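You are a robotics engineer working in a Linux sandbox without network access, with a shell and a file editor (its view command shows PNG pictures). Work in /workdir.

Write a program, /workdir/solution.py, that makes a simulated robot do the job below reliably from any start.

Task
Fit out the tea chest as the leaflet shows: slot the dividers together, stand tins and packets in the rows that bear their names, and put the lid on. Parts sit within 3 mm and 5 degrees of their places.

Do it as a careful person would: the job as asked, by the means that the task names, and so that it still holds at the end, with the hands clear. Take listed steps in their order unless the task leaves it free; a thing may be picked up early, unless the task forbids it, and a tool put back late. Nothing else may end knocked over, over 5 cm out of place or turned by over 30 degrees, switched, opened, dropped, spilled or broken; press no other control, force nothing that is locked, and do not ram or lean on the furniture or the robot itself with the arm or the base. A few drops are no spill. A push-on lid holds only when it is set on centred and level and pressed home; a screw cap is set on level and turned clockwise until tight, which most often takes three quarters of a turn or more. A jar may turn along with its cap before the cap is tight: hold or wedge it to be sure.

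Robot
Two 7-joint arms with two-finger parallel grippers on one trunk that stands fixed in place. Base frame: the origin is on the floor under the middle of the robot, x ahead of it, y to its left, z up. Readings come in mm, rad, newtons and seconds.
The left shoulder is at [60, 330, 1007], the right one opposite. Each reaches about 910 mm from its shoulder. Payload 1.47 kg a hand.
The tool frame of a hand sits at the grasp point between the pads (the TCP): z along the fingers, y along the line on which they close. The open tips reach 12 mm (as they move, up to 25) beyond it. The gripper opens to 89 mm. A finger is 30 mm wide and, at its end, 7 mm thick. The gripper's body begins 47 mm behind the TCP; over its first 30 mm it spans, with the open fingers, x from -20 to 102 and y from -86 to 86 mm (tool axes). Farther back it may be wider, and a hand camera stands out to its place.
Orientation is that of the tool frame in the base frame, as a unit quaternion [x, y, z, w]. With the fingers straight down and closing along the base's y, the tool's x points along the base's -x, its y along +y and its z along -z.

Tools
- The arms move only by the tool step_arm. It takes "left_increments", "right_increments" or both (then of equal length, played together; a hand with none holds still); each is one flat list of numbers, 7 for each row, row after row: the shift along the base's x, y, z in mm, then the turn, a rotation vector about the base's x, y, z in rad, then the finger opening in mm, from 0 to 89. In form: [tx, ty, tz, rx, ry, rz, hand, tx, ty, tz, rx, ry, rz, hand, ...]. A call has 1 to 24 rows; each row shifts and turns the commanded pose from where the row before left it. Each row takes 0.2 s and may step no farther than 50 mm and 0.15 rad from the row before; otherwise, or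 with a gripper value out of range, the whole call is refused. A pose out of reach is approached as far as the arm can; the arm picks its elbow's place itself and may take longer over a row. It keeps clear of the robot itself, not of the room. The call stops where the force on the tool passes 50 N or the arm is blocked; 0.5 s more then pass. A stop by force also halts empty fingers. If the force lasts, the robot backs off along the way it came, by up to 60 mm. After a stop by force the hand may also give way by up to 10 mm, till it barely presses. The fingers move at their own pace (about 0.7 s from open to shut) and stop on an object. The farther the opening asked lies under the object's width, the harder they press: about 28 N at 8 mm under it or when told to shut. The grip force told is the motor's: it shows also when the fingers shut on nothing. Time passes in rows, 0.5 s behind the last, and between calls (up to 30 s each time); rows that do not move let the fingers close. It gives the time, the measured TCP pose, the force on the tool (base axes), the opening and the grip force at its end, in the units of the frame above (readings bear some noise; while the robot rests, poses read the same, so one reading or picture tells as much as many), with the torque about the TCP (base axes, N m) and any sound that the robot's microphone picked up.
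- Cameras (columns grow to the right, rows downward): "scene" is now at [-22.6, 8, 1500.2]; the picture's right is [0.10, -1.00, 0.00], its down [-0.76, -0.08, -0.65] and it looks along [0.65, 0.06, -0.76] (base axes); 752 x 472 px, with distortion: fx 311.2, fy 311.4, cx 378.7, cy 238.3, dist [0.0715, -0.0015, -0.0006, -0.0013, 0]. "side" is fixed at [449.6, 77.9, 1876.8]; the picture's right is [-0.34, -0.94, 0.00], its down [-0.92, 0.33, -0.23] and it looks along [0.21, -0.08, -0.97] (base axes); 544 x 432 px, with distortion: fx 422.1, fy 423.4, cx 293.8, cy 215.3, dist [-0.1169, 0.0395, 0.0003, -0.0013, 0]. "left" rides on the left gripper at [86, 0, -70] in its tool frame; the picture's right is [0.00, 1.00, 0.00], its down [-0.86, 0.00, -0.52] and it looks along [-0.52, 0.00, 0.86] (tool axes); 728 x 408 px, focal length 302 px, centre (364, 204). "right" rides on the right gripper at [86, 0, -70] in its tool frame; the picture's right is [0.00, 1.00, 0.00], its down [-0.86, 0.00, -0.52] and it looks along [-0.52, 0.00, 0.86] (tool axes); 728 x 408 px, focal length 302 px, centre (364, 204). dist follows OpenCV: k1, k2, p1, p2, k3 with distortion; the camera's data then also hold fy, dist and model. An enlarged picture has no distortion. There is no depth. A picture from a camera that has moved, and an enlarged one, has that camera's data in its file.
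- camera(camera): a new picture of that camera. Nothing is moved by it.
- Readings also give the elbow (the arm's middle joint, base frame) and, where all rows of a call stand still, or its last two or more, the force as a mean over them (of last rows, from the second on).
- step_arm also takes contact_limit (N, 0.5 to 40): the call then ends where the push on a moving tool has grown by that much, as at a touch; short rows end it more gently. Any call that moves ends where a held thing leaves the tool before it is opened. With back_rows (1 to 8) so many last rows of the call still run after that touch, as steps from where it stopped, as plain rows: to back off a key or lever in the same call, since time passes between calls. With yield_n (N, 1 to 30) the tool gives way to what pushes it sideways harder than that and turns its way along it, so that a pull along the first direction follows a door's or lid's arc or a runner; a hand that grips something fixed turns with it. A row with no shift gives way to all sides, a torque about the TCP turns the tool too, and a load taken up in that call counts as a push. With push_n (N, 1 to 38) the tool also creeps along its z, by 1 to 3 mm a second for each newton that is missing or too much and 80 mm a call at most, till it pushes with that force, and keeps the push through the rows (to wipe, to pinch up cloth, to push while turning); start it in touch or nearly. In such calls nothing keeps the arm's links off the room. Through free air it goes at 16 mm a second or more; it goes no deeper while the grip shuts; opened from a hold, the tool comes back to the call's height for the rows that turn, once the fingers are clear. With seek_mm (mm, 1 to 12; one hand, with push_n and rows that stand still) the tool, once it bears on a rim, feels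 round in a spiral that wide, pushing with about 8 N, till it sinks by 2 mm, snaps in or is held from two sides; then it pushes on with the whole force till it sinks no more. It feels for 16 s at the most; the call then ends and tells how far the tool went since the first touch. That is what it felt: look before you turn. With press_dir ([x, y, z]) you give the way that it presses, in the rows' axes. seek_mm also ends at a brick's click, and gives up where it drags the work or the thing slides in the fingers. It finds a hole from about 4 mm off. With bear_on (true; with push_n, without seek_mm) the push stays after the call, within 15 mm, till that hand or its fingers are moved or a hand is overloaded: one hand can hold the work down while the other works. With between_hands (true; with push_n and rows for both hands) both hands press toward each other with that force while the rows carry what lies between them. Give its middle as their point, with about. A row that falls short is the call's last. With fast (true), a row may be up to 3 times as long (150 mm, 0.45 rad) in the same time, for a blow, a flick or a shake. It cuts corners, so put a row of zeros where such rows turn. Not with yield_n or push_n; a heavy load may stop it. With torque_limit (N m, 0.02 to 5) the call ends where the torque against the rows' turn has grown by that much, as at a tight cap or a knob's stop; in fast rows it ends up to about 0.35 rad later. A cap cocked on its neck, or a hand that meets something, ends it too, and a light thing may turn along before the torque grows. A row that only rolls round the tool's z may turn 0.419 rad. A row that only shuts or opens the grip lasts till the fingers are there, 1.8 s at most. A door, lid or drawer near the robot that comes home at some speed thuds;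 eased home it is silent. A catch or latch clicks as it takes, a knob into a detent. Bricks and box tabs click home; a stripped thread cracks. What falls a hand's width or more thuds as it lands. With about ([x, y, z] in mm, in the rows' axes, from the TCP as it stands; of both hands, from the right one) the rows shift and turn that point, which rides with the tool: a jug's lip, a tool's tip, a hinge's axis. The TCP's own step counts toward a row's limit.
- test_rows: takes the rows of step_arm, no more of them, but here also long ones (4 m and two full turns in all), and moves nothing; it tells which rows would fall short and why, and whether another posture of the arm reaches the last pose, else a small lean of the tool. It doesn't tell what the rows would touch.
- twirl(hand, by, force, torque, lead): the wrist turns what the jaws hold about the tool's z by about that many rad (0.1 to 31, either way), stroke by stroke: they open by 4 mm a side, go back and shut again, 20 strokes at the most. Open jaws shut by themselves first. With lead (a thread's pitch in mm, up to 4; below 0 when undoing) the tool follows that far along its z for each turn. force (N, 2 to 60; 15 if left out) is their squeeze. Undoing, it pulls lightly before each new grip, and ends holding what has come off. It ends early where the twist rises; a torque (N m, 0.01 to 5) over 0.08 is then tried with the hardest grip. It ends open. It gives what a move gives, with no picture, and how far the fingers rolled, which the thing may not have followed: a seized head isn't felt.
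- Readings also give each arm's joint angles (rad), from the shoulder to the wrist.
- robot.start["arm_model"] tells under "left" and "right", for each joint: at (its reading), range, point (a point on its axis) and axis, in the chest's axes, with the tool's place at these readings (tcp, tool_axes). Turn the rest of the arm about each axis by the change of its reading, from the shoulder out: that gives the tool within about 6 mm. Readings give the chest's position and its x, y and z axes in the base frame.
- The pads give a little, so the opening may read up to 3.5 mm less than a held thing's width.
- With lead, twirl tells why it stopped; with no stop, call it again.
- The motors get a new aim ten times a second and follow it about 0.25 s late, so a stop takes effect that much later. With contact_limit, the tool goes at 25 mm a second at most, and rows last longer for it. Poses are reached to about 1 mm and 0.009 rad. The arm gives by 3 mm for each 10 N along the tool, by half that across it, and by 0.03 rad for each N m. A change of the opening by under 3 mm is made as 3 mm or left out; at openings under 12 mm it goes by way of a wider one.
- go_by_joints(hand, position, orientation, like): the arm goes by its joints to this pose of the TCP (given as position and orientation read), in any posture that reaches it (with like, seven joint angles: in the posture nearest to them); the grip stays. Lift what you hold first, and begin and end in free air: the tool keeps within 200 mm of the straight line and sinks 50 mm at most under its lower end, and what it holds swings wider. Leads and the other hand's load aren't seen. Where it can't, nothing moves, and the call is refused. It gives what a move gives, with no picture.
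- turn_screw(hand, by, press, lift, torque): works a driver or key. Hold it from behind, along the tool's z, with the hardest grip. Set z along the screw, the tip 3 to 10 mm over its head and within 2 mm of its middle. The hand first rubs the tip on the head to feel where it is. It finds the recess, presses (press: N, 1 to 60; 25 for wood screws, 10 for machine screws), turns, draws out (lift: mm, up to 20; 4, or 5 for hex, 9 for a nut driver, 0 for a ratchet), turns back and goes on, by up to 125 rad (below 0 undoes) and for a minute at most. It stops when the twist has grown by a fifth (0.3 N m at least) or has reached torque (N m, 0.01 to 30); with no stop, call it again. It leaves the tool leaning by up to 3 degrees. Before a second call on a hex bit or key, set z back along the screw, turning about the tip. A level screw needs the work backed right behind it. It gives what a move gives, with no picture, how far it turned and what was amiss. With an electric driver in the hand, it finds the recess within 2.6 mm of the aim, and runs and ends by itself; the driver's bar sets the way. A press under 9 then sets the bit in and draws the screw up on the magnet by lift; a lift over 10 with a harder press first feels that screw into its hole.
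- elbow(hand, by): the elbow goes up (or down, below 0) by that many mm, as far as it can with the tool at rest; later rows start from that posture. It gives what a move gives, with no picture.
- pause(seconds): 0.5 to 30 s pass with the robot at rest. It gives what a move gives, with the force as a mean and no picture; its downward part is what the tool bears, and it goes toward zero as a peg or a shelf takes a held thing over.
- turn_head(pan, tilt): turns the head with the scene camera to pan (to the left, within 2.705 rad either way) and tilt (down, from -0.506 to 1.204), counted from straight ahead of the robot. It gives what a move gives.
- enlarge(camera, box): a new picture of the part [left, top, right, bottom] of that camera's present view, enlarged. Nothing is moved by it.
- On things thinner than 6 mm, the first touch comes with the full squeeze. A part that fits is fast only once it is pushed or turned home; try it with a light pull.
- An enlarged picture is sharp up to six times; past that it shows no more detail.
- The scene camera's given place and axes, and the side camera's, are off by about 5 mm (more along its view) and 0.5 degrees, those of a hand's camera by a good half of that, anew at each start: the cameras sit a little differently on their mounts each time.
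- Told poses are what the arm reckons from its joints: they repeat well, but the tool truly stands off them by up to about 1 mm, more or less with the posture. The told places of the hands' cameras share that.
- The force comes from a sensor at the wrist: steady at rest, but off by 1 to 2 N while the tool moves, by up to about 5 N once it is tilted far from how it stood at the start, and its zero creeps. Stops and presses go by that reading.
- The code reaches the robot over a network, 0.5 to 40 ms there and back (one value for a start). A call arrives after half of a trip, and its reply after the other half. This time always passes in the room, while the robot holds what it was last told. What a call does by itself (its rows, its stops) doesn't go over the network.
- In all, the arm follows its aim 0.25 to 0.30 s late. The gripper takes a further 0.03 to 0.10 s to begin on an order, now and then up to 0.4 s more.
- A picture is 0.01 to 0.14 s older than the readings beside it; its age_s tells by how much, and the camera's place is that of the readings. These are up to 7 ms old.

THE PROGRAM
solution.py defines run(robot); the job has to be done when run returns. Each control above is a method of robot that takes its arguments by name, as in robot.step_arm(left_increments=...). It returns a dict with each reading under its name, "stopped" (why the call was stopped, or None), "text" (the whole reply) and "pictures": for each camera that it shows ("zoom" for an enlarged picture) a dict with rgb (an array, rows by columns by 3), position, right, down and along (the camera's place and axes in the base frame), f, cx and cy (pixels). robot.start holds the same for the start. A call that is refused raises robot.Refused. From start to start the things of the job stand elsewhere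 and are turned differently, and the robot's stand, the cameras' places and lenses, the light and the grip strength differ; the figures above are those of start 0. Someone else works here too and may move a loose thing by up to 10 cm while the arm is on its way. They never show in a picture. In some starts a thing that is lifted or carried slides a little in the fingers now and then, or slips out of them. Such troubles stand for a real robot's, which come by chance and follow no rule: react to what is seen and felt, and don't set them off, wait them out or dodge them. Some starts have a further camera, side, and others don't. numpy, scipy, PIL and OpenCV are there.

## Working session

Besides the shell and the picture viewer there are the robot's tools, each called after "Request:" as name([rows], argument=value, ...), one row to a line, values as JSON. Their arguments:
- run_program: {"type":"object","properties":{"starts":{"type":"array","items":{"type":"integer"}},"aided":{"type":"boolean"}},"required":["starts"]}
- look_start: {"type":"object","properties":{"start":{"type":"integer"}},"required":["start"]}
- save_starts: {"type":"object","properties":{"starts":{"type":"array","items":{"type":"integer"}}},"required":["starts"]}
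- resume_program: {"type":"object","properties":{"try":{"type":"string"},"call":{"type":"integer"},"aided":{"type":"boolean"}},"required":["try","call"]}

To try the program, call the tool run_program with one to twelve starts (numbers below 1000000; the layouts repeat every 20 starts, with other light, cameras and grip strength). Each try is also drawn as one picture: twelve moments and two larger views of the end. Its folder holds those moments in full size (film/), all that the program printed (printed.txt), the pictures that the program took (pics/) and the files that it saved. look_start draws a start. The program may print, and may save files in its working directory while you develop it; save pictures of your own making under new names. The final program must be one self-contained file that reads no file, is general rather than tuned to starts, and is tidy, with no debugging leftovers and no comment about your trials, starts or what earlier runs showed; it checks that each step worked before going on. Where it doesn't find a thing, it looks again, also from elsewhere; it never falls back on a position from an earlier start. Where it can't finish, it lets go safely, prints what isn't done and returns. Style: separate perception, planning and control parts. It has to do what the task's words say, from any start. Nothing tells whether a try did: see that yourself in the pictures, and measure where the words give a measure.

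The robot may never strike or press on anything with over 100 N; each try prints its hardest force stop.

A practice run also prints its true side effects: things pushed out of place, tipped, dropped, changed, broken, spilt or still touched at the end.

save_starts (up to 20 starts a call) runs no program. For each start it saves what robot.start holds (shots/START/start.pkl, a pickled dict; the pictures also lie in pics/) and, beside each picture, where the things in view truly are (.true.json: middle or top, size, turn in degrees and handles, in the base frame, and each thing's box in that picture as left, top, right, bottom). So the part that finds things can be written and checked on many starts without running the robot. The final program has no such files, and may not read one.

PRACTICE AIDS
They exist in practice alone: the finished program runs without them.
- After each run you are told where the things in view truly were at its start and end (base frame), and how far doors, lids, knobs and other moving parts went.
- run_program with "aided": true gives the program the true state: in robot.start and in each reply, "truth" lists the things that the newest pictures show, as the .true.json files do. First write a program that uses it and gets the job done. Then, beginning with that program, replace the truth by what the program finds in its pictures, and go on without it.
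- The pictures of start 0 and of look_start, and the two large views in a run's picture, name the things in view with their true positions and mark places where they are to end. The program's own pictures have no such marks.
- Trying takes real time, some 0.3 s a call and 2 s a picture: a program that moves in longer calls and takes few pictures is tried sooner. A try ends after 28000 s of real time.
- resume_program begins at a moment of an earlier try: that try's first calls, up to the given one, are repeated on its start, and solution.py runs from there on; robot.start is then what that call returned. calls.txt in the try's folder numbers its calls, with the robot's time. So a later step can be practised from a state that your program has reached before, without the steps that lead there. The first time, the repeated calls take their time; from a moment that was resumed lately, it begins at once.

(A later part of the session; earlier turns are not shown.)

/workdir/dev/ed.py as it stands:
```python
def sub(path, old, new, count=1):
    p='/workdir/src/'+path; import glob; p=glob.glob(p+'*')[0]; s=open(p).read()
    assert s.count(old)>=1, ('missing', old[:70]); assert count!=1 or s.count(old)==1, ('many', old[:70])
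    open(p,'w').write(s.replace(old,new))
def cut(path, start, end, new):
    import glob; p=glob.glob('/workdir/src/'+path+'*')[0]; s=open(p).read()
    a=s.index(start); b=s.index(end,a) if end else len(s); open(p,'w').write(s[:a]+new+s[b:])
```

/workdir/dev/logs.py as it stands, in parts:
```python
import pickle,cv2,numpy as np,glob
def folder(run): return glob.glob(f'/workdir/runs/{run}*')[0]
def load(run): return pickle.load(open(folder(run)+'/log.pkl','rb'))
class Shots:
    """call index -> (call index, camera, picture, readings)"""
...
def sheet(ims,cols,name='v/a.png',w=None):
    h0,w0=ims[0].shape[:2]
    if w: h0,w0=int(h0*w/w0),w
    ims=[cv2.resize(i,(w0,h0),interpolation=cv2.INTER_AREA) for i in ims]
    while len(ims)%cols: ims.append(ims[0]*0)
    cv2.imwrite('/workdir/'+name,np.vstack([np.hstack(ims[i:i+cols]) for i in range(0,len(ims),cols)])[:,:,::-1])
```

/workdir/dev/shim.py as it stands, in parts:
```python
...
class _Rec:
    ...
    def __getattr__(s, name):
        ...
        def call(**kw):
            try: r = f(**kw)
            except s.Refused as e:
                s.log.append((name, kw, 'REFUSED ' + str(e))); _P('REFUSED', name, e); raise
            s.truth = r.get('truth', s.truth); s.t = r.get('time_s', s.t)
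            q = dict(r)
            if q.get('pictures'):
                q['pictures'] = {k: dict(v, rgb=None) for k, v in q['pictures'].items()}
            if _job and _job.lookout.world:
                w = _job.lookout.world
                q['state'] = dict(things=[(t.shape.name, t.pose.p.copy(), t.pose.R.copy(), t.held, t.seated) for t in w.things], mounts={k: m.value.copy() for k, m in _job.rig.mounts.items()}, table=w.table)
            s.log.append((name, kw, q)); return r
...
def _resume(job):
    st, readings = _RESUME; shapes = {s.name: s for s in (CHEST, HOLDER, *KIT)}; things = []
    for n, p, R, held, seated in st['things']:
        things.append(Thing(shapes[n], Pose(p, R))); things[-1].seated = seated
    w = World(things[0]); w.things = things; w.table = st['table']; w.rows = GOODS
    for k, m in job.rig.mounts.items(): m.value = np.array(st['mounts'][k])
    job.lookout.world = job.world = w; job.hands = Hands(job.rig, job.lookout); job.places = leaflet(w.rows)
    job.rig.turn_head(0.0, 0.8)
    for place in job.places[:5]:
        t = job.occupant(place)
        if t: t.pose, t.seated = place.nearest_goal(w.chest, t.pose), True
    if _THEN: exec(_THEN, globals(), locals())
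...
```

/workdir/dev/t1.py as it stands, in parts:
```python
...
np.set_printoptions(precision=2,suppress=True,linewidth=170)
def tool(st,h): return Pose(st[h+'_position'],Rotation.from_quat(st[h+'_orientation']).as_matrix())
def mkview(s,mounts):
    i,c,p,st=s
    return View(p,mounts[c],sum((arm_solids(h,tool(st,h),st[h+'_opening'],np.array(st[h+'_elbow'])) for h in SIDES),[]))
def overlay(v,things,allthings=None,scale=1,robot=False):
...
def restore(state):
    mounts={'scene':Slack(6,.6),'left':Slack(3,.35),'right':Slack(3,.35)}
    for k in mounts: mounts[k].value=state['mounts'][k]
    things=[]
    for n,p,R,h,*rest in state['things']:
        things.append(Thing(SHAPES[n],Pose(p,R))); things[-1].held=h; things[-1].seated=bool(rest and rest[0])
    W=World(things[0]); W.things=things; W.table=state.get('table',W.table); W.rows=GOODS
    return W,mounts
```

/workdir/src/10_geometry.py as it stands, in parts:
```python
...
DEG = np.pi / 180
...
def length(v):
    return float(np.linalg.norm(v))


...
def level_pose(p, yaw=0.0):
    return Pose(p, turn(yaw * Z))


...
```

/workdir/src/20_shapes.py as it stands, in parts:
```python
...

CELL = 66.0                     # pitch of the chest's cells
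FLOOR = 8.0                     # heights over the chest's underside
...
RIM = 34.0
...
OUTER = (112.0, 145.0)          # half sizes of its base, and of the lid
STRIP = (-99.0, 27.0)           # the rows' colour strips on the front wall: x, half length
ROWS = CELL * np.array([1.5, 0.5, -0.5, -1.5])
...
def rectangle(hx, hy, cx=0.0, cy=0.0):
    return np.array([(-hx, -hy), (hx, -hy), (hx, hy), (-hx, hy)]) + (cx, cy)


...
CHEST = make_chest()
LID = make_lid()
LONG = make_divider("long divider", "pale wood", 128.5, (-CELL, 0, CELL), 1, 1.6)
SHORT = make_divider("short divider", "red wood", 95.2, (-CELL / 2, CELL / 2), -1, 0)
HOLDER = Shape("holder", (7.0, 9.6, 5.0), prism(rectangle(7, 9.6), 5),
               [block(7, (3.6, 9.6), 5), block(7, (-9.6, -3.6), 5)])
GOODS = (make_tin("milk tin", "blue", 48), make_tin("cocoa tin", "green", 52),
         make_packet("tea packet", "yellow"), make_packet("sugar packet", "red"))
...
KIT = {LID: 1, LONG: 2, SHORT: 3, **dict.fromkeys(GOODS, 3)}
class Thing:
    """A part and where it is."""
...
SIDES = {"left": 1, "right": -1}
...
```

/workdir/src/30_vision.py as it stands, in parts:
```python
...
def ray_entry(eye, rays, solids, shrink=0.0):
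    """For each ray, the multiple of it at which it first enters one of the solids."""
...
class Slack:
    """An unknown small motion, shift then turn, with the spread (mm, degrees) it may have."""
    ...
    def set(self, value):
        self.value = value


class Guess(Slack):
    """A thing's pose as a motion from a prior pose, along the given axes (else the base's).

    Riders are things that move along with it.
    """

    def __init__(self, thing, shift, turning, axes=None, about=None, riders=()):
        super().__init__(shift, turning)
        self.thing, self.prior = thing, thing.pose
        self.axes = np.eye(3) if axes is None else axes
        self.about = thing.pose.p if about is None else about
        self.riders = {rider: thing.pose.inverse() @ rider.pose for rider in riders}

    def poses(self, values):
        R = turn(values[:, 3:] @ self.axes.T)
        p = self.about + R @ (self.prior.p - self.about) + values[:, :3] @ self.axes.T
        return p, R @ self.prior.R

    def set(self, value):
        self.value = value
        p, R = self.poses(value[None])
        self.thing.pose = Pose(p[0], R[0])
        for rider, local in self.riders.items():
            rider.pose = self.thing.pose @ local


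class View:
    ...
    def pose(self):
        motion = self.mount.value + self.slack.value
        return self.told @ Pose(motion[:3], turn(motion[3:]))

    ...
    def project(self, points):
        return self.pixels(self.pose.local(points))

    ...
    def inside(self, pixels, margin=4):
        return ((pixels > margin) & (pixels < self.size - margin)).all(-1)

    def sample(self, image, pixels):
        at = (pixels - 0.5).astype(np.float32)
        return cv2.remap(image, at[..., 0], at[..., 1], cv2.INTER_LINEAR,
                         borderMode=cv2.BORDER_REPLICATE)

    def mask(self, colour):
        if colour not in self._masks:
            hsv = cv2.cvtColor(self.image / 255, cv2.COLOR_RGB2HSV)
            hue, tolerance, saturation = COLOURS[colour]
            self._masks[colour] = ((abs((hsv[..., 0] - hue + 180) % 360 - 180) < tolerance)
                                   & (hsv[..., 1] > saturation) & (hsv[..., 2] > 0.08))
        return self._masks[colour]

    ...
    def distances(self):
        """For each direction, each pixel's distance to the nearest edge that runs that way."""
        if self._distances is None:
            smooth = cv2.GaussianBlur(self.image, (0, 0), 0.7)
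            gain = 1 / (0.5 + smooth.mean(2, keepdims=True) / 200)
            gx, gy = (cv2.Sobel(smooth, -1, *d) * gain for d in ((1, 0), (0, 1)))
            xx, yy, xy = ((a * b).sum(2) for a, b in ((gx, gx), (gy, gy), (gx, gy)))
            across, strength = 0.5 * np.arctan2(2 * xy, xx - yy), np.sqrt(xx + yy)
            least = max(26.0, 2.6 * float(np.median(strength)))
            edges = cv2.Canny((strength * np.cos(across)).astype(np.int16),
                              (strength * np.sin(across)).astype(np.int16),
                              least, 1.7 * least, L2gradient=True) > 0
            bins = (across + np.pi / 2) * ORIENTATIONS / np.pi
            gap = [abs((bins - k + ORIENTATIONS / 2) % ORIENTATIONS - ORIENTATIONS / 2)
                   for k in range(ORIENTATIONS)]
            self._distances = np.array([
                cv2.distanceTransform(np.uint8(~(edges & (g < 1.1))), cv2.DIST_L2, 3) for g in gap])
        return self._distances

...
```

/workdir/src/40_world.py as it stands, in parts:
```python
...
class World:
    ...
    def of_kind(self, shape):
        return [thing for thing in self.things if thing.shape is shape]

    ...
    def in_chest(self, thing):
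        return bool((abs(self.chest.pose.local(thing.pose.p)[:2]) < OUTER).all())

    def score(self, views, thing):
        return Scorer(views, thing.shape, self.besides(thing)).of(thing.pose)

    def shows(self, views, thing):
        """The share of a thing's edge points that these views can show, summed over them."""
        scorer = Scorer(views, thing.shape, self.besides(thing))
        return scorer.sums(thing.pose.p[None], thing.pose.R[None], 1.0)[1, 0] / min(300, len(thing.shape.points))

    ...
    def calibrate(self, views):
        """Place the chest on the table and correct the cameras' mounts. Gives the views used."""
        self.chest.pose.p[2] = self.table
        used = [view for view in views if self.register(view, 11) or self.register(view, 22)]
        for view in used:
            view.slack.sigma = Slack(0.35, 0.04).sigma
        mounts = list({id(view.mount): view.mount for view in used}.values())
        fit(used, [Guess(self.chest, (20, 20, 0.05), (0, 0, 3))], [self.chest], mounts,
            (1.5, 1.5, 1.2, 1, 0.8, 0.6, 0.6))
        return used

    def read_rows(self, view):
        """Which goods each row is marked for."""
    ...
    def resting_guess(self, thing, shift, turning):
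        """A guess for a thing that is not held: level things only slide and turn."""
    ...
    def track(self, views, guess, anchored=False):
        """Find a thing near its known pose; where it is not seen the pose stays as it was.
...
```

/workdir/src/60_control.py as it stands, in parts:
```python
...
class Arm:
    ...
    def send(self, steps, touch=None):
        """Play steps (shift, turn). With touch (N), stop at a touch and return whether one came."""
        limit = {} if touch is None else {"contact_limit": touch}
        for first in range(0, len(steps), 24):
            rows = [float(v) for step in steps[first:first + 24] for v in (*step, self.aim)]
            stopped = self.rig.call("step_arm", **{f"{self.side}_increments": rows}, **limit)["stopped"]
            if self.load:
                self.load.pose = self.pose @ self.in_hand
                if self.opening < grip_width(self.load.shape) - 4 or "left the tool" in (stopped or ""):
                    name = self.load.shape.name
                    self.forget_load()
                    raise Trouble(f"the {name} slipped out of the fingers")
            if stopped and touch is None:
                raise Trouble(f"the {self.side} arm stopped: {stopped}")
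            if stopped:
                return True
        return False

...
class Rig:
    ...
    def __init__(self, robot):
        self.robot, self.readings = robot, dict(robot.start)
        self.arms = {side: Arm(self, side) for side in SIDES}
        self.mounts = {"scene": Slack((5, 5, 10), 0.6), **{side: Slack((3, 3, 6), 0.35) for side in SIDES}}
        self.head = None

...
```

View /workdir/v/a.png

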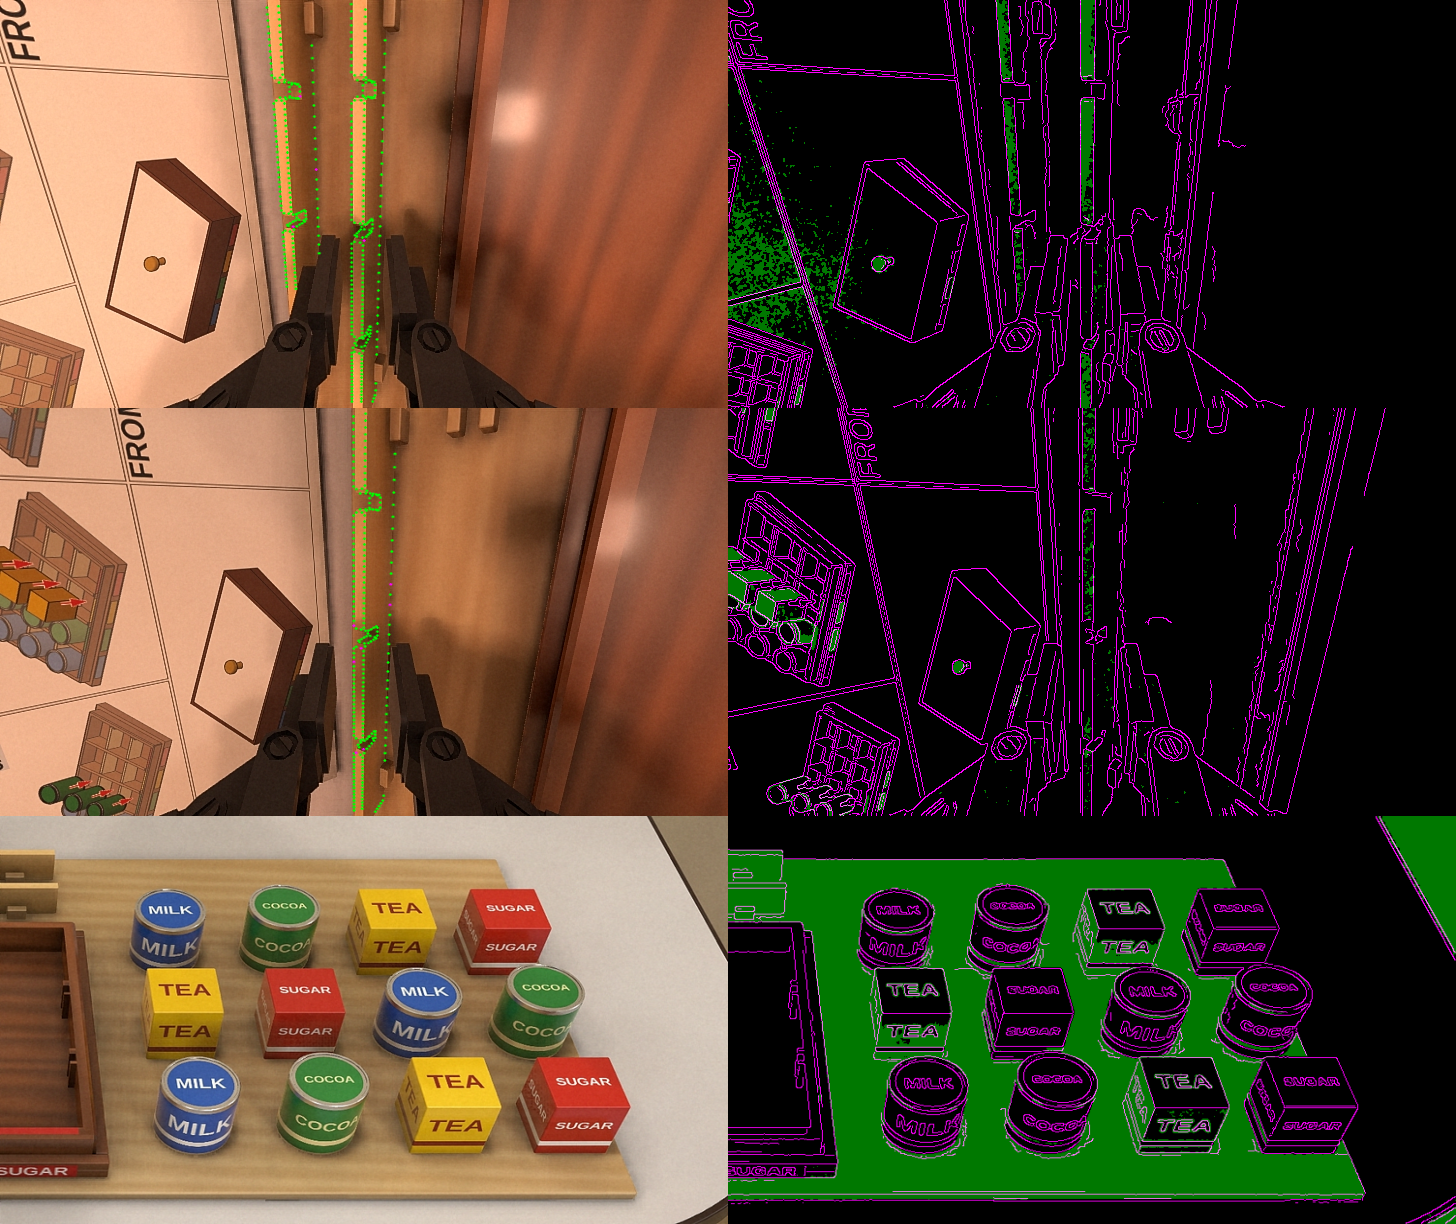

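```bash
cd /workdir; cat > dev/t11.py <<'E'
exec(open('/workdir/dev/t1.py').read())
import colorsys
def med(v,pts,occ):
    pts=np.array(pts,float); px=v.project(pts); ok=v.inside(px)&(ray_entry(v.pose.p,pts-v.pose.p,occ+v.robot_solids,.3)>.99)
    if ok.sum()<4: return None
    return np.median(v.sample(v.image,px[ok][None])[0],0)
def hs(c):
    if c is None: return '   -    '
    h,s,v=colorsys.rgb_to_hsv(*c/255); return f'{(h*360+30)%360-30:4.0f}/{s:.2f}'
for f in sorted(glob.glob('/workdir/runs/012*')):
    S=Shots(f.split('/')[-1]+'/') if 0 else Shots(f.split('/')[-1])
    k=min(c for c in S.at if S.log[c][2].get('state') and len(S.log[c][2]['state']['things'])>5)
    W,m=restore(S.log[k][2]['state']); C=W.chest.pose; occ=[t.solid for t in W.things]
    done=set()
    for c in sorted(S.at)[2:]:
        cam=S.at[c][0]
        if c>21 or cam in done: continue
        done.add(cam); v=mkview(S[c],m)
        fl=med(v,C([(x,y,FLOOR+.5) for x in range(-80,81,10) for y in range(-110,111,10)]),occ)
        bd=med(v,C([(x,y,.5) for x in range(-100,140,10) for y in (-165,-158,158,165)]),occ)
        st=[med(v,C([(STRIP[0],y+d,RIM+.5) for d in range(-20,21,4)]),occ) for y in ROWS]
        print(f[-6:],cam[0],'floor',fl.round(),np.log(fl[[0,2]]/fl[1]),'board',None if bd is None else (bd.round(),np.log(bd[[0,2]]/bd[1])),*map(hs,st))
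E
sed -i "s#def folder(run): return glob.glob(f'/workdir/runs/{run}\*')\[0\]#def folder(run): return sorted(glob.glob(f'/workdir/runs/{run}*'),key=len)[0]#" dev/logs.py; sed -i 's#/workdir/runs/$1\*/notes.txt#$(ls -d /workdir/runs/$1* | awk "{print length, \\$0}" | sort -n | head -1 | cut -d" " -f2)/notes.txt#' nt; python3 dev/t11.py | sed 's/array//g; s/  */ /g'
```

```text
start1 s floor [107. 63. 37.] [ 0.53 -0.52] board (([131., 99., 66.], dtype=float32), ([ 0.28, -0.42], dtype=float32)) 220/0.66 119/0.54 45/0.89 5/0.80
start1 l floor [125. 82. 57.] [ 0.42 -0.35] board (([143., 106., 69.], dtype=float32), ([ 0.3 , -0.43], dtype=float32)) 220/0.64 114/0.54 43/0.83 5/0.77
start1 r floor [119. 79. 59.] [ 0.41 -0.29] board (([142., 108., 72.], dtype=float32), ([ 0.27, -0.41], dtype=float32)) - 114/0.48 42/0.88 4/0.76
art102 s floor [118. 68. 41.] [ 0.56 -0.49] board (([144., 108., 72.], dtype=float32), ([ 0.29, -0.4 ], dtype=float32)) 221/0.65 119/0.53 44/0.88 4/0.80
art102 l floor [137. 91. 67.] [ 0.41 -0.3 ] board (([149., 114., 77.], dtype=float32), ([ 0.27, -0.39], dtype=float32)) 223/0.61 113/0.54 43/0.81 4/0.75
art102 r floor [137. 88. 61.] [ 0.45 -0.36] board (([158., 114., 72.], dtype=float32), ([ 0.33, -0.47], dtype=float32)) 220/0.59 113/0.56 40/0.88 5/0.78
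art103 s floor [107. 61. 36.] [ 0.56 -0.52] board (([132., 97., 64.], dtype=float32), ([ 0.3 , -0.42], dtype=float32)) 220/0.65 118/0.55 44/0.89 5/0.80
art103 l floor [125. 78. 55.] [ 0.47 -0.35] board (([141., 104., 67.], dtype=float32), ([ 0.31, -0.44], dtype=float32)) 223/0.55 106/0.51 42/0.76 - 
art103 r floor [126. 83. 59.] [ 0.42 -0.35] board (([153., 117., 76.], dtype=float32), ([ 0.27, -0.43], dtype=float32)) 225/0.50 102/0.50 42/0.84 6/0.75
art104 s floor [116. 69. 42.] [ 0.52 -0.5 ] board (([140., 108., 73.], dtype=float32), ([ 0.25, -0.4 ], dtype=float32)) 220/0.66 121/0.55 46/0.87 5/0.78
art104 l floor [158. 108. 81.] [ 0.38 -0.28] board (([177., 136., 94.], dtype=float32), ([ 0.27, -0.37], dtype=float32)) 222/0.61 114/0.50 50/0.77 - 
art104 r floor [125. 83. 60.] [ 0.41 -0.32] board (([146., 113., 75.], dtype=float32), ([ 0.26, -0.42], dtype=float32)) 221/0.61 117/0.53 43/0.91 5/0.77
art105 s floor [113. 65. 39.] [ 0.55 -0.53] board (([138., 104., 68.], dtype=float32), ([ 0.28, -0.42], dtype=float32)) 220/0.65 118/0.54 44/0.89 5/0.80
art105 l floor [159. 84. 55.] [ 0.64 -0.43] board (([185., 116., 69.], dtype=float32), ([ 0.47, -0.52], dtype=float32)) 226/0.49 95/0.58 38/0.86 5/0.82
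art105 r floor [123. 77. 54.] [ 0.46 -0.37] board (([143., 105., 68.], dtype=float32), ([ 0.31, -0.44], dtype=float32)) - 106/0.51 40/0.88 6/0.79
art106 s floor [111. 66. 41.] [ 0.52 -0.47] board (([134., 103., 70.], dtype=float32), ([ 0.27, -0.38], dtype=float32)) 221/0.67 122/0.55 45/0.87 4/0.79
art106 l floor [114. 78. 58.] [ 0.38 -0.29] board (([131., 105., 73.], dtype=float32), ([ 0.23, -0.35], dtype=float32)) 221/0.67 120/0.50 45/0.80 4/0.72
art106 r floor [138. 92. 69.] [ 0.4 -0.3] board (([165., 128., 89.], dtype=float32), ([ 0.25, -0.36], dtype=float32)) - 118/0.49 43/0.87 4/0.75
art107 s floor [117. 66. 38.] [ 0.58 -0.55] board (([144., 105., 67.], dtype=float32), ([ 0.31, -0.45], dtype=float32)) 220/0.63 115/0.56 43/0.89 5/0.81
art107 l floor [156. 89. 58.] [ 0.56 -0.43] board (([172., 105., 63.], dtype=float32), ([ 0.49, -0.51], dtype=float32)) 223/0.52 103/0.57 42/0.84 5/0.80
art107 r floor [132. 85. 60.] [ 0.44 -0.35] board (([157., 116., 75.], dtype=float32), ([ 0.3 , -0.43], dtype=float32)) 221/0.59 112/0.54 41/0.91 5/0.78
start2 s floor [119. 65. 39.] [ 0.6 -0.53] board (([146., 105., 69.], dtype=float32), ([ 0.33, -0.43], dtype=float32)) 221/0.62 115/0.55 42/0.88 4/0.81
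start2 l floor [126. 85. 65.] [ 0.4 -0.27] board (([140., 104., 72.], dtype=float32), ([ 0.29, -0.36], dtype=float32)) 221/0.66 120/0.51 46/0.80 - 
start2 r floor [120. 87. 68.] [ 0.32 -0.25] board (([146., 121., 85.], dtype=float32), ([ 0.19, -0.35], dtype=float32)) 221/0.66 123/0.51 47/0.88 4/0.74
start3 s floor [112. 65. 40.] [ 0.54 -0.5 ] board (([139., 105., 71.], dtype=float32), ([ 0.28, -0.4 ], dtype=float32)) 221/0.65 119/0.53 44/0.87 4/0.79
start3 l floor [131. 86. 63.] [ 0.42 -0.32] board (([150., 112., 73.], dtype=float32), ([ 0.29, -0.42], dtype=float32)) 221/0.62 113/0.53 44/0.84 - 
start3 r floor [121. 80. 57.] [ 0.41 -0.33] board (([145., 111., 73.], dtype=float32), ([ 0.27, -0.42], dtype=float32)) - 113/0.52 42/0.90 5/0.79
start4 s floor [118. 65. 38.] [ 0.61 -0.54] board (([142., 102., 65.], dtype=float32), ([ 0.34, -0.45], dtype=float32)) 221/0.62 114/0.56 42/0.90 4/0.81
start4 l floor [128. 82. 59.] [ 0.45 -0.33] board (([144., 103., 67.], dtype=float32), ([ 0.34, -0.43], dtype=float32)) 222/0.59 113/0.54 41/0.81 4/0.77
start4 r floor [128. 85. 64.] [ 0.41 -0.27] board (([153., 118., 79.], dtype=float32), ([ 0.26, -0.4 ], dtype=float32)) 223/0.60 115/0.49 43/0.89 4/0.77
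```

```bash
cd /workdir; cat > dev/t12.py <<'E'
exec(open('/workdir/dev/t1.py').read())
ims=[]
for run in ('012_start106','012_start105'):
    S=Shots(run); W,m=restore(S.log[24][2]['state']); 
    vs=[mkview(S[c],m) for c in (21,22,23)]
    t=Thing(LONG,level_pose((858.7,40,741.5),np.pi/2)); W.things=[x for x in W.things if not(x.shape is LONG and x.pose.p[0]>850)]
    print(W.track(vs,W.resting_guess(t,2,1)),t.pose.p,[ (round(W.score([v],t),2),round(W.shows([v],t),2)) for v in vs])
    v=vs[0]; ims+=[overlay(v,[t],W.things+[t],2)[:300,200:1300],cv2.resize(np.dstack([np.uint8(v.distances.min(0)==0)*255,np.uint8(v.mask('pale wood'))*120,np.uint8(v.distances.min(0)==0)*255]),None,fx=2,fy=2)[:300,200:1300]]
sheet(ims,1)
E
python3 dev/t12.py; for r in 012_start2 012_start3 012_start107; do for c in $(grep -E "TROUBLE.*slipped" runs/$r/notes.txt | grep -oE "^\[[0-9]+" | tr -d '['); do echo "== $r $c"; ./nt $r $((c-2)) $((c+1)) | cut -c1-190; done; done
```

```text
0.4892208851924559 [858.7   40.   741.38] [(0.39, np.float64(0.77)), (0.67, np.float64(0.11)), (0.33, np.float64(0.12))]
0.7143235337843589 [859.6   39.32 741.75] [(0.68, np.float64(0.76)), (0.71, np.float64(0.11)), (0.79, np.float64(0.11))]
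== 012_start2 404
[402] r t498 n1 [0.2 -0.4 1.2] -> [769.1 -388.5 783.5] F [0.2 -0.1 0. ] op 61.2 
[403] r t499 n1 [0. 0. 0.] -> [769.2 -388.6 783.7] F [0. -0.1 0.1] op 44.0 
[403] take None
[404] TROUBLE the sugar packet slipped out of the fingers
== 012_start3 385
[383] r t467 n1 [0. -0.6 -0.8] -> [683.6 -234.6 783.5] F [0.2 0.5 -0.3] op 61.2 
[384] r t468 n1 [0. 0. 0.] -> [683.7 -234.6 783.6] F [0.1 -0.3 0.3] op 44.1 
[384] take None
[385] TROUBLE the sugar packet slipped out of the fingers
== 012_start107 319
[317] r t396 n1 [-0.5 -0.8 0.2] -> [599.1 -236. 782.5] F [-0.2 -0.3 0.3] op 64.0 
[318] r t397 n1 [0. 0. 0.] -> [599.1 -236. 782.6] F [0.3 0.2 0.4] op 46.8 
[318] take None
[319] TROUBLE the cocoa tin slipped out of the fingers
== 012_start107 414
[412] r t524 n1 [-0.1 -0.1 0.3] -> [599.2 -387.9 783.2] F [-0.4 0. -0.3] op 61.2 
[413] r t525 n1 [0. 0. 0.] -> [599.3 -387.8 783.3] F [0.4 0.1 0.3] op 43.9 
[413] take None
[414] TROUBLE the sugar packet slipped out of the fingers
```

View /workdir/v/a.png

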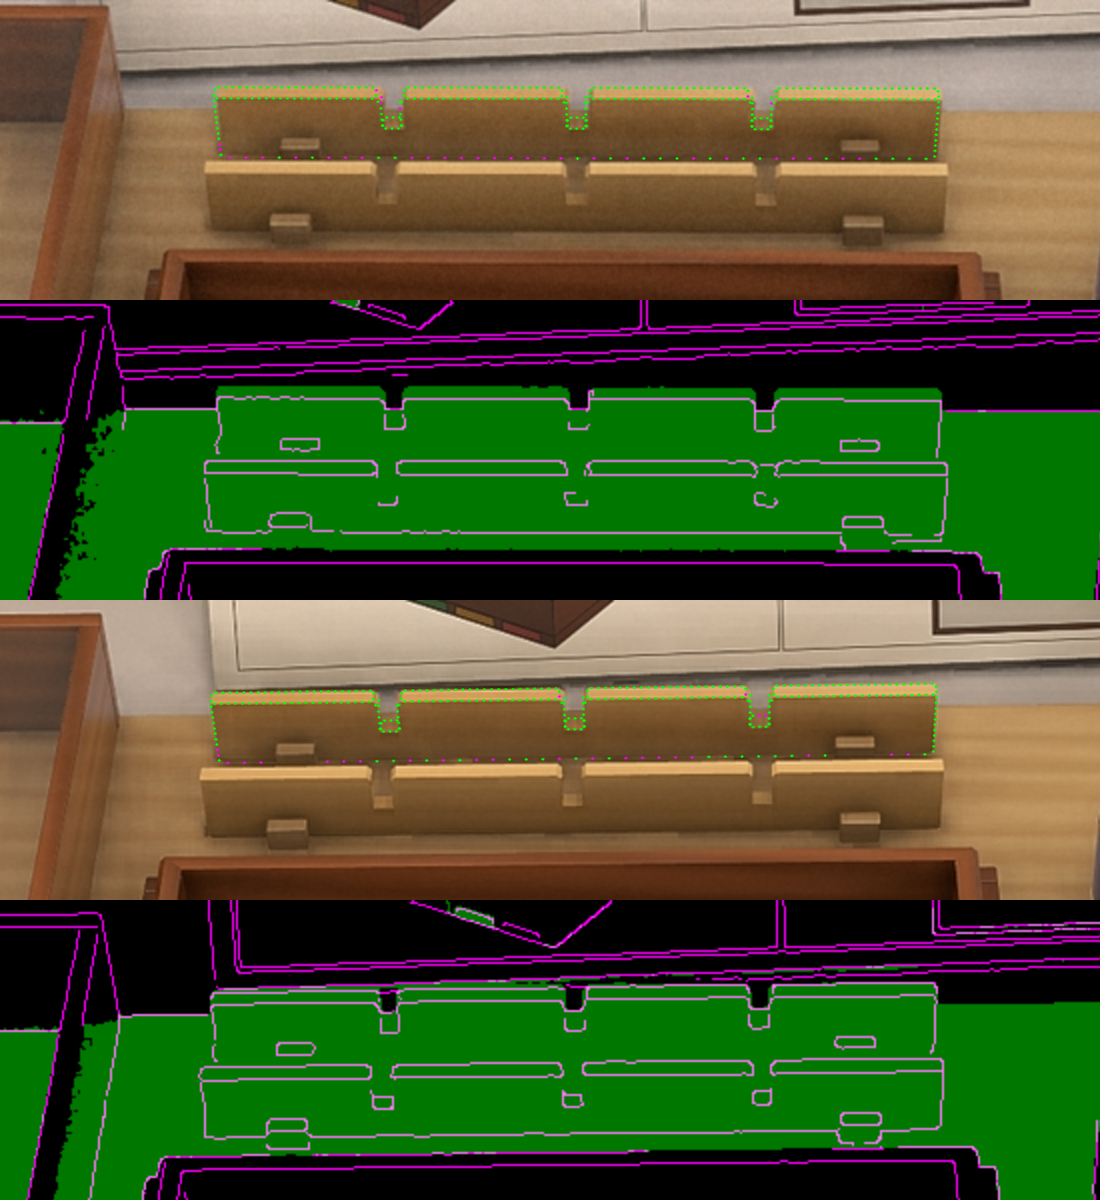

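```bash
cd /workdir; cat > dev/slips.py <<'E'
import sys; sys.path.insert(0,'/workdir/dev')
from logs import *
import re
np.set_printoptions(precision=0,suppress=True,linewidth=200)
for f in sorted(glob.glob('/workdir/runs/'+sys.argv[1]+'*')):
    run=f.split('/')[-1]; log=load(run)
    for l in open(f+'/notes.txt'):
        if 'TROUBLE' not in l: continue
        c=int(l[1:l.index(']')]); print(run,l.strip())
        n,kw,r=log[c]
        if 'slipped' in l:
            side=[k for k in kw if 'incr' in k][0].split('_')[0]
            p0=[x[2][side+'_position'] for x in log[:c] if not isinstance(x[2],str) and side+'_position' in x[2]][-1]
            print('    from',np.array(p0),'went',np.array(r[side+'_position'])-p0,'of',np.reshape(kw[side+'_increments'],(-1,7)).sum(0)[:3],r['stopped'],[x for x in r['text'].split('\n') if 'sound' in x or 'hear' in x])
        T=lambda rng:[x[2]['truth'] for x in rng if not isinstance(x[2],str) and x[2].get('truth')]
        a=[t for ts in T(log[max(0,c-40):c]) for t in ts]; b=T(log[c:c+10])
        for t in (b[-1] if b else []):
            if a and min([np.linalg.norm(np.array(t['centre'])-u['centre']) for u in T(log[20:c-1])[-1]+T(log[:30])[-1] if u['name']==t['name']]+[999])>3 and not(abs(t['centre'][1]-40)<130 and t['tilt']==0 and 745<t['centre'][2]<763 and abs(t['centre'][0]-669)<70): print('    now',t['name'],t['centre'],'yaw',t['yaw'],'tilt',t['tilt'])
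E
python3 dev/slips.py 012
```

```text
012_start1 [355] TROUBLE the tea packet is not where it was
    now tea packet [669.0, -301.0, 753.0] yaw -91.0 tilt 0
012_start103 [388] TROUBLE the sugar packet is not where it was
012_start105 [25] TROUBLE the long divider is not where it was
012_start105 [86] TROUBLE the long divider is not where it was
012_start105 [95] TROUBLE the long divider is not where it was
012_start105 [103] TROUBLE the long divider is not where it was
012_start105 [111] TROUBLE the long divider is not where it was
012_start106 [74] TROUBLE no long divider is at hand
012_start107 [266] TROUBLE the milk tin is not where it was
012_start107 [319] TROUBLE the cocoa tin slipped out of the fingers
    from [ 599. -236.  783.] went [ 5. 26. 44.] of [ 71. 308.  45.] stopped in row 5 (right hand): the held thing left the tool; the commanded pose is now the measured one []
    now cocoa tin [598.0, -229.0, 754.0] yaw -91.0 tilt 0
012_start107 [414] TROUBLE the sugar packet slipped out of the fingers
    from [ 599. -388.  783.] went [ 25. 120.  42.] of [ 70. 329.  45.] stopped in row 9 (right hand): the held thing left the tool; the commanded pose is now the measured one []
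    now sugar packet [610.0, -320.0, 753.0] yaw -90.0 tilt 0
012_start2 [404] TROUBLE the sugar packet slipped out of the fingers
    from [ 769. -389.  784.] went [-4.  8. 68.] of [-165.  329.   46.] stopped in row 5 (right hand): the held thing left the tool; the commanded pose is now the measured one []
    now sugar packet [772.0, -385.0, 753.0] yaw -96.0 tilt 0
012_start3 [385] TROUBLE the sugar packet slipped out of the fingers
    from [ 684. -235.  784.] went [ 9. 25. 44.] of [ 51. 177.  46.] stopped in row 5 (right hand): the held thing left the tool; the commanded pose is now the measured one []
    now sugar packet [690.0, -225.0, 753.0] yaw -79.0 tilt 0
```

```bash
cd /workdir; python3 - <<'E'
import sys; sys.path.insert(0,'/workdir/dev')
from logs import *
log=load('012_start107'); print(log[319][2]['text'][:900])
E
cat runs/012_start107/calls.txt | sed -n 317,321p
```

```text
time_s: 398.3
left_position: [430.2, 420.0, 1000.0]
left_orientation: [0.996, -0.002, 0.088, 0.002]
left_wrist_force: [0.4, 0.0, -0.3]
left_moment: [0.02, 0.06, 0.01]
left_opening: 54.0
left_grasp_force: 0.1
left_joint angles: [-0.04, -0.463, -0.197, 2.426, -0.052, 0.998, -0.202]
left_elbow: [-25.0, 336.9, 1291.9]
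right_position: [604.2, -209.7, 826.9]
right_orientation: [0.999, 0.001, 0.053, 0.0]
right_wrist_force: [0.3, 0.4, 0.3]
right_moment: [-0.09, 0.08, -0.01]
right_opening: 32.8
right_grasp_force: 0.1
right_joint angles: [0.258, 0.4, -0.037, 1.972, -0.016, 0.667, 0.236]
right_elbow: [217.0, -290.2, 1257.1]
right joints allow a turn about the tool's z of: [3.491, -3.84]
chest position: [0.0, 0.0, 1006.9]
chest axes: [[1.0, 0.0001, 0.0], [-0.0001, 1.0, 0.0], [0.0, 0.0, 1.0]]
head pan, tilt: [0.0, 0.798]
stopped in row 5 (right hand): the held thing left the tool; the commanded pose 
317 395.7 s step_arm
318 396.6 s step_arm
319 398.3 s step_arm
320 399.1 s go_by_joints
321 401.6 s step_arm
```

```bash
cd /workdir; cat > /tmp/e.py <<'E'
import sys; sys.path.insert(0,'/workdir/dev')
from ed import *
sub('30','''class Guess(Slack):''','''class Mount(Slack):
    """How a camera differs from its data: a small motion, and gains that undo its colour cast."""

    gains = np.ones(3, np.float32)


class Guess(Slack):''')
sub('30','hsv = cv2.cvtColor(self.image / 255, cv2.COLOR_RGB2HSV)','hsv = cv2.cvtColor(self.image * self.mount.gains / 255, cv2.COLOR_RGB2HSV)')
sub('30','''            gain = 1 / (0.5 + smooth.mean(2, keepdims=True) / 200)
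''','''            grey = smooth.mean(2, keepdims=True)
            smooth, gain = grey + CHROMA * (smooth - grey), 1 / (0.5 + grey / 200)
''')
sub('30','''GRAZE = ''','''CHROMA = 2.0                    # how much more an edge in colour counts than one in brightness
GRAZE = ''')
sub('20','''CELL = 66.0''','''BOARD_TINT = np.array([1.32, 1.0, 0.665])     # red, green and blue of the board under the kit

CELL = 66.0''')
sub('40','''        return used

''','''        for mount in mounts:
            self.balance(mount, [view for view in used if view.mount is mount])
        return used

    def balance(self, mount, views):
        """Undo a camera's colour cast, by the board round the chest."""
        outline = rectangle(*np.add(OUTER, 14))
        ring = np.concatenate([np.linspace(a, b, 30) for a, b in zip(outline, np.roll(outline, 1, 0))])
        points, seen = self.chest.pose(np.column_stack([ring, np.zeros(len(ring))])), []
        for view in views:
            pixels, eye = view.project(points), view.pose.p
            clear = ray_entry(eye, points - eye, [self.chest.solid] + view.robot_solids) > 1
            seen += list(view.sample(view.image, pixels[None])[0, clear & view.inside(pixels)] + 1)
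        if len(seen) > 20:
            tint = np.median([colour / colour[1] for colour in seen], 0)
            mount.gains = np.float32(np.clip(BOARD_TINT / tint, 0.75, 1.3))

''')
sub('60','''{"scene": Slack((5, 5, 10), 0.6), **{side: Slack((3, 3, 6), 0.35) for side in SIDES}}''','''{"scene": Mount((5, 5, 10), 0.6), **{side: Mount((3, 3, 6), 0.35) for side in SIDES}}''')
E
python3 /tmp/e.py; sed -i "s/mounts={'scene':Slack(6,.6),'left':Slack(3,.35),'right':Slack(3,.35)}/mounts={'scene':Mount(6,.6),'left':Mount(3,.35),'right':Mount(3,.35)}\n    for k,g in state.get('gains',{}).items(): mounts[k].gains=np.float32(g)/" dev/t1.py
sed -i "s/table=w.table)$/table=w.table, gains={k: m.gains.tolist() for k, m in _job.rig.mounts.items()})/; s/    for k, m in job.rig.mounts.items(): m.value = np.array(st\['mounts'\]\[k\])/    for k, m in job.rig.mounts.items(): m.value = np.array(st['mounts'][k]); m.gains = np.float32(st['gains'].get(k, (1, 1, 1)))/" dev/shim.py; sed -i "s/table=float(st\['table'\]))/table=float(st['table']),gains=st.get('gains',{}))/" rs; ./mk
cat > dev/t13.py <<'E'
exec(open('/workdir/dev/t1.py').read())
CH=float(sys.argv[1]); CHROMA=CH
res={}
for f in sorted(glob.glob('/workdir/runs/012*')):
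    S=Shots(f.split('/')[-1])
    ks=[c for c in sorted(S.at) if S.log[c][0]=='enlarge' and c>15][:3]
    W,m=restore(S.log[ks[-1]+1][2]['state'])
    cal=[mkview(S[c],m) for c in sorted(S.at)[2:] if c<ks[0]]
    for k,mm in m.items(): W.balance(mm,[v for v in cal if v.mount is mm])
    if CH==1: print(f[-8:],{k:mm.gains for k,mm in m.items()})
    vs=[mkview(S[c],m) for c in ks]
    if len(W.of_kind(LONG))<2: W.things.append(Thing(LONG,level_pose((858.7,40,741.5),np.pi/2)))
    for t in W.things:
        if t.shape is not HOLDER: res.setdefault(t.shape.name,[]).append(W.track(vs,W.resting_guess(t,1,.5)) if t.shape is LONG else W.score(vs,t))
    W.things=[t for t in W.things if t.shape in GOODS or t.shape is CHEST]
    for n,sh,p,y in (('fl',LONG,(819.5,106,742),90),('fs',SHORT,(677,-100,742),0),('fs2',SHORT,(819,40,742),90),('flid',LID,(986,351,728),0),('flid2',LID,(396,135,728),0)):
        res.setdefault(n,[]).append(W.track(vs,W.resting_guess(Thing(sh,level_pose(p,y*DEG)),2,.5)))
    # hand views
    for c in sorted(S.at):
        if S.log[c][0]=='camera' and c>ks[-1] and S.at[c][0]!='scene':
            W2,_=restore(S.log[c+1][2]['state']); v=mkview(S[c],m); T=tool(S[c][3],S[c][1])
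            th=min([t for t in W2.things if t.shape in KIT],key=lambda t:length(t.pose.p-T.p))
            W1,_=restore(S.log[c][2]['state'])
            if any(t.held for t in W1.things): continue
            res.setdefault('hand '+th.shape.name+(' in' if W2.in_chest(th) else ''),[]).append(W2.score([v],th))
            if W2.in_chest(th) and th.shape is not LID: res.setdefault('hand chest',[]).append(W2.score([v],W2.chest))
for k,x in res.items(): print(CH,k,np.sort(x)[:4].round(2),'med',np.median(x).round(2),'max',max(x).__round__(2))
E
python3 dev/t13.py 1 > /tmp/a & python3 dev/t13.py 2.2 > /tmp/b; wait; head -10 /tmp/a | sed 's/array//g; s/, dtype=float32//g'; paste <(tail -n +11 /tmp/a) /tmp/b
```

```text
1849 solution.py
2_start1 {'scene': ([1.02, 1.  , 1.01]), 'left': ([1.02, 1.  , 0.99]), 'right': ([1.03, 1.  , 0.97])}
start102 {'scene': ([1.  , 1.  , 0.98]), 'left': ([1.04, 1.  , 0.95]), 'right': ([0.99, 1.  , 1.  ])}
start103 {'scene': ([1.  , 1.  , 1.01]), 'left': ([0.97, 1.  , 0.99]), 'right': ([1.02, 1.  , 1.  ])}
start104 {'scene': ([1.04, 1.  , 0.99]), 'left': ([1.06, 1.  , 0.93]), 'right': ([1.03, 1.  , 0.98])}
start105 {'scene': ([1.01, 1.  , 1.01]), 'left': ([0.83, 1.  , 1.1 ]), 'right': ([0.99, 1.  , 1.02])}
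start106 {'scene': ([1.03, 1.  , 0.96]), 'left': ([1.06, 1.  , 0.94]), 'right': ([1.05, 1.  , 0.94])}
start107 {'scene': ([0.98, 1.  , 1.04]), 'left': ([0.88, 1.  , 1.07]), 'right': ([1., 1., 1.])}
2_start2 {'scene': ([0.96, 1.  , 1.01]), 'left': ([1.05, 1.  , 0.92]), 'right': ([1.13, 1.  , 0.92])}
2_start3 {'scene': ([1.01, 1.  , 0.99]), 'left': ([1.02, 1.  , 1.  ]), 'right': ([1.03, 1.  , 0.99])}
2_start4 {'scene': ([0.96, 1.  , 1.03]), 'left': ([0.98, 1.  , 0.98]), 'right': ([1.03, 1.  , 0.95])}
1.0 chest [0.72 0.75 0.76 0.76] med 0.77 max 0.78	2.2 chest [0.74 0.75 0.77 0.78] med 0.78 max 0.79
1.0 lid [0.74 0.78 0.79 0.79] med 0.81 max 0.83	2.2 lid [0.81 0.81 0.81 0.82] med 0.83 max 0.86
1.0 long divider [0.49 0.64 0.7  0.71] med 0.77 max 0.83	2.2 long divider [0.68 0.69 0.7  0.71] med 0.75 max 0.82
1.0 short divider [0.64 0.66 0.66 0.66] med 0.71 max 0.76	2.2 short divider [0.64 0.66 0.66 0.67] med 0.7 max 0.75
1.0 milk tin [0.71 0.78 0.79 0.8 ] med 0.84 max 0.87	2.2 milk tin [0.76 0.78 0.79 0.79] med 0.81 max 0.85
1.0 cocoa tin [0.77 0.77 0.77 0.78] med 0.82 max 0.86	2.2 cocoa tin [0.76 0.76 0.76 0.76] med 0.81 max 0.85
1.0 tea packet [0.7  0.72 0.72 0.73] med 0.85 max 0.88	2.2 tea packet [0.76 0.77 0.77 0.78] med 0.85 max 0.87
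1.0 sugar packet [0.78 0.8  0.8  0.8 ] med 0.83 max 0.87	2.2 sugar packet [0.79 0.79 0.79 0.8 ] med 0.83 max 0.86
1.0 fl [0.42 0.43 0.44 0.45] med 0.46 max 0.48	2.2 fl [0.39 0.42 0.43 0.44] med 0.45 max 0.48
1.0 fs [0.67 0.7  0.71 0.71] med 0.71 max 0.74	2.2 fs [0.71 0.71 0.72 0.72] med 0.72 max 0.76
1.0 fs2 [0.03 0.03 0.03 0.03] med 0.03 max 0.04	2.2 fs2 [0.03 0.03 0.03 0.03] med 0.03 max 0.04
1.0 flid [0.63 0.63 0.65 0.67] med 0.67 max 0.72	2.2 flid [0.57 0.63 0.69 0.69] med 0.7 max 0.74
1.0 flid2 [0.43 0.44 0.44 0.45] med 0.46 max 0.52	2.2 flid2 [0.43 0.43 0.44 0.45] med 0.45 max 0.51
1.0 hand long divider [0.52 0.54 0.6  0.61] med 0.73 max 0.81	2.2 hand long divider [0.52 0.56 0.59 0.6 ] med 0.68 max 0.81
1.0 hand long divider in [0.65 0.71 0.71 0.72] med 0.79 max 0.83	2.2 hand long divider in [0.66 0.68 0.71 0.71] med 0.79 max 0.83
1.0 hand chest [0.26 0.3  0.48 0.5 ] med 0.71 max 0.87	2.2 hand chest [0.19 0.27 0.45 0.45] med 0.71 max 0.88
1.0 hand short divider [0.58 0.58 0.63 0.64] med 0.78 max 0.84	2.2 hand short divider [0.66 0.66 0.69 0.7 ] med 0.79 max 0.84
1.0 hand short divider in [0.37 0.39 0.46 0.46] med 0.67 max 0.87	2.2 hand short divider in [0.37 0.38 0.46 0.47] med 0.68 max 0.87
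1.0 hand milk tin [0.   0.75 0.77 0.77] med 0.84 max 0.89	2.2 hand milk tin [0.   0.79 0.8  0.8 ] med 0.86 max 0.9
1.0 hand milk tin in [0.6  0.6  0.66 0.66] med 0.76 max 0.84	2.2 hand milk tin in [0.59 0.61 0.63 0.65] med 0.75 max 0.84
1.0 hand cocoa tin [0.58 0.79 0.79 0.8 ] med 0.83 max 0.89	2.2 hand cocoa tin [0.6  0.81 0.81 0.82] med 0.85 max 0.89
1.0 hand cocoa tin in [0.45 0.46 0.49 0.51] med 0.74 max 0.83	2.2 hand cocoa tin in [0.46 0.47 0.48 0.51] med 0.73 max 0.84
1.0 hand tea packet [0.   0.77 0.8  0.82] med 0.86 max 0.9	2.2 hand tea packet [0.   0.81 0.83 0.83] med 0.88 max 0.91
1.0 hand tea packet in [0.06 0.53 0.61 0.61] med 0.8 max 0.88	2.2 hand tea packet in [0.06 0.53 0.6  0.64] med 0.81 max 0.89
1.0 hand sugar packet [0.04 0.81 0.81 0.84] med 0.87 max 0.91	2.2 hand sugar packet [0.07 0.83 0.84 0.85] med 0.88 max 0.91
1.0 hand sugar packet in [0.55 0.56 0.64 0.65] med 0.77 max 0.86	2.2 hand sugar packet in [0.59 0.6  0.61 0.68] med 0.76 max 0.87
1.0 hand lid [0.58 0.73 0.74 0.76] med 0.77 max 0.84	2.2 hand lid [0.58 0.71 0.71 0.71] med 0.72 max 0.8
```

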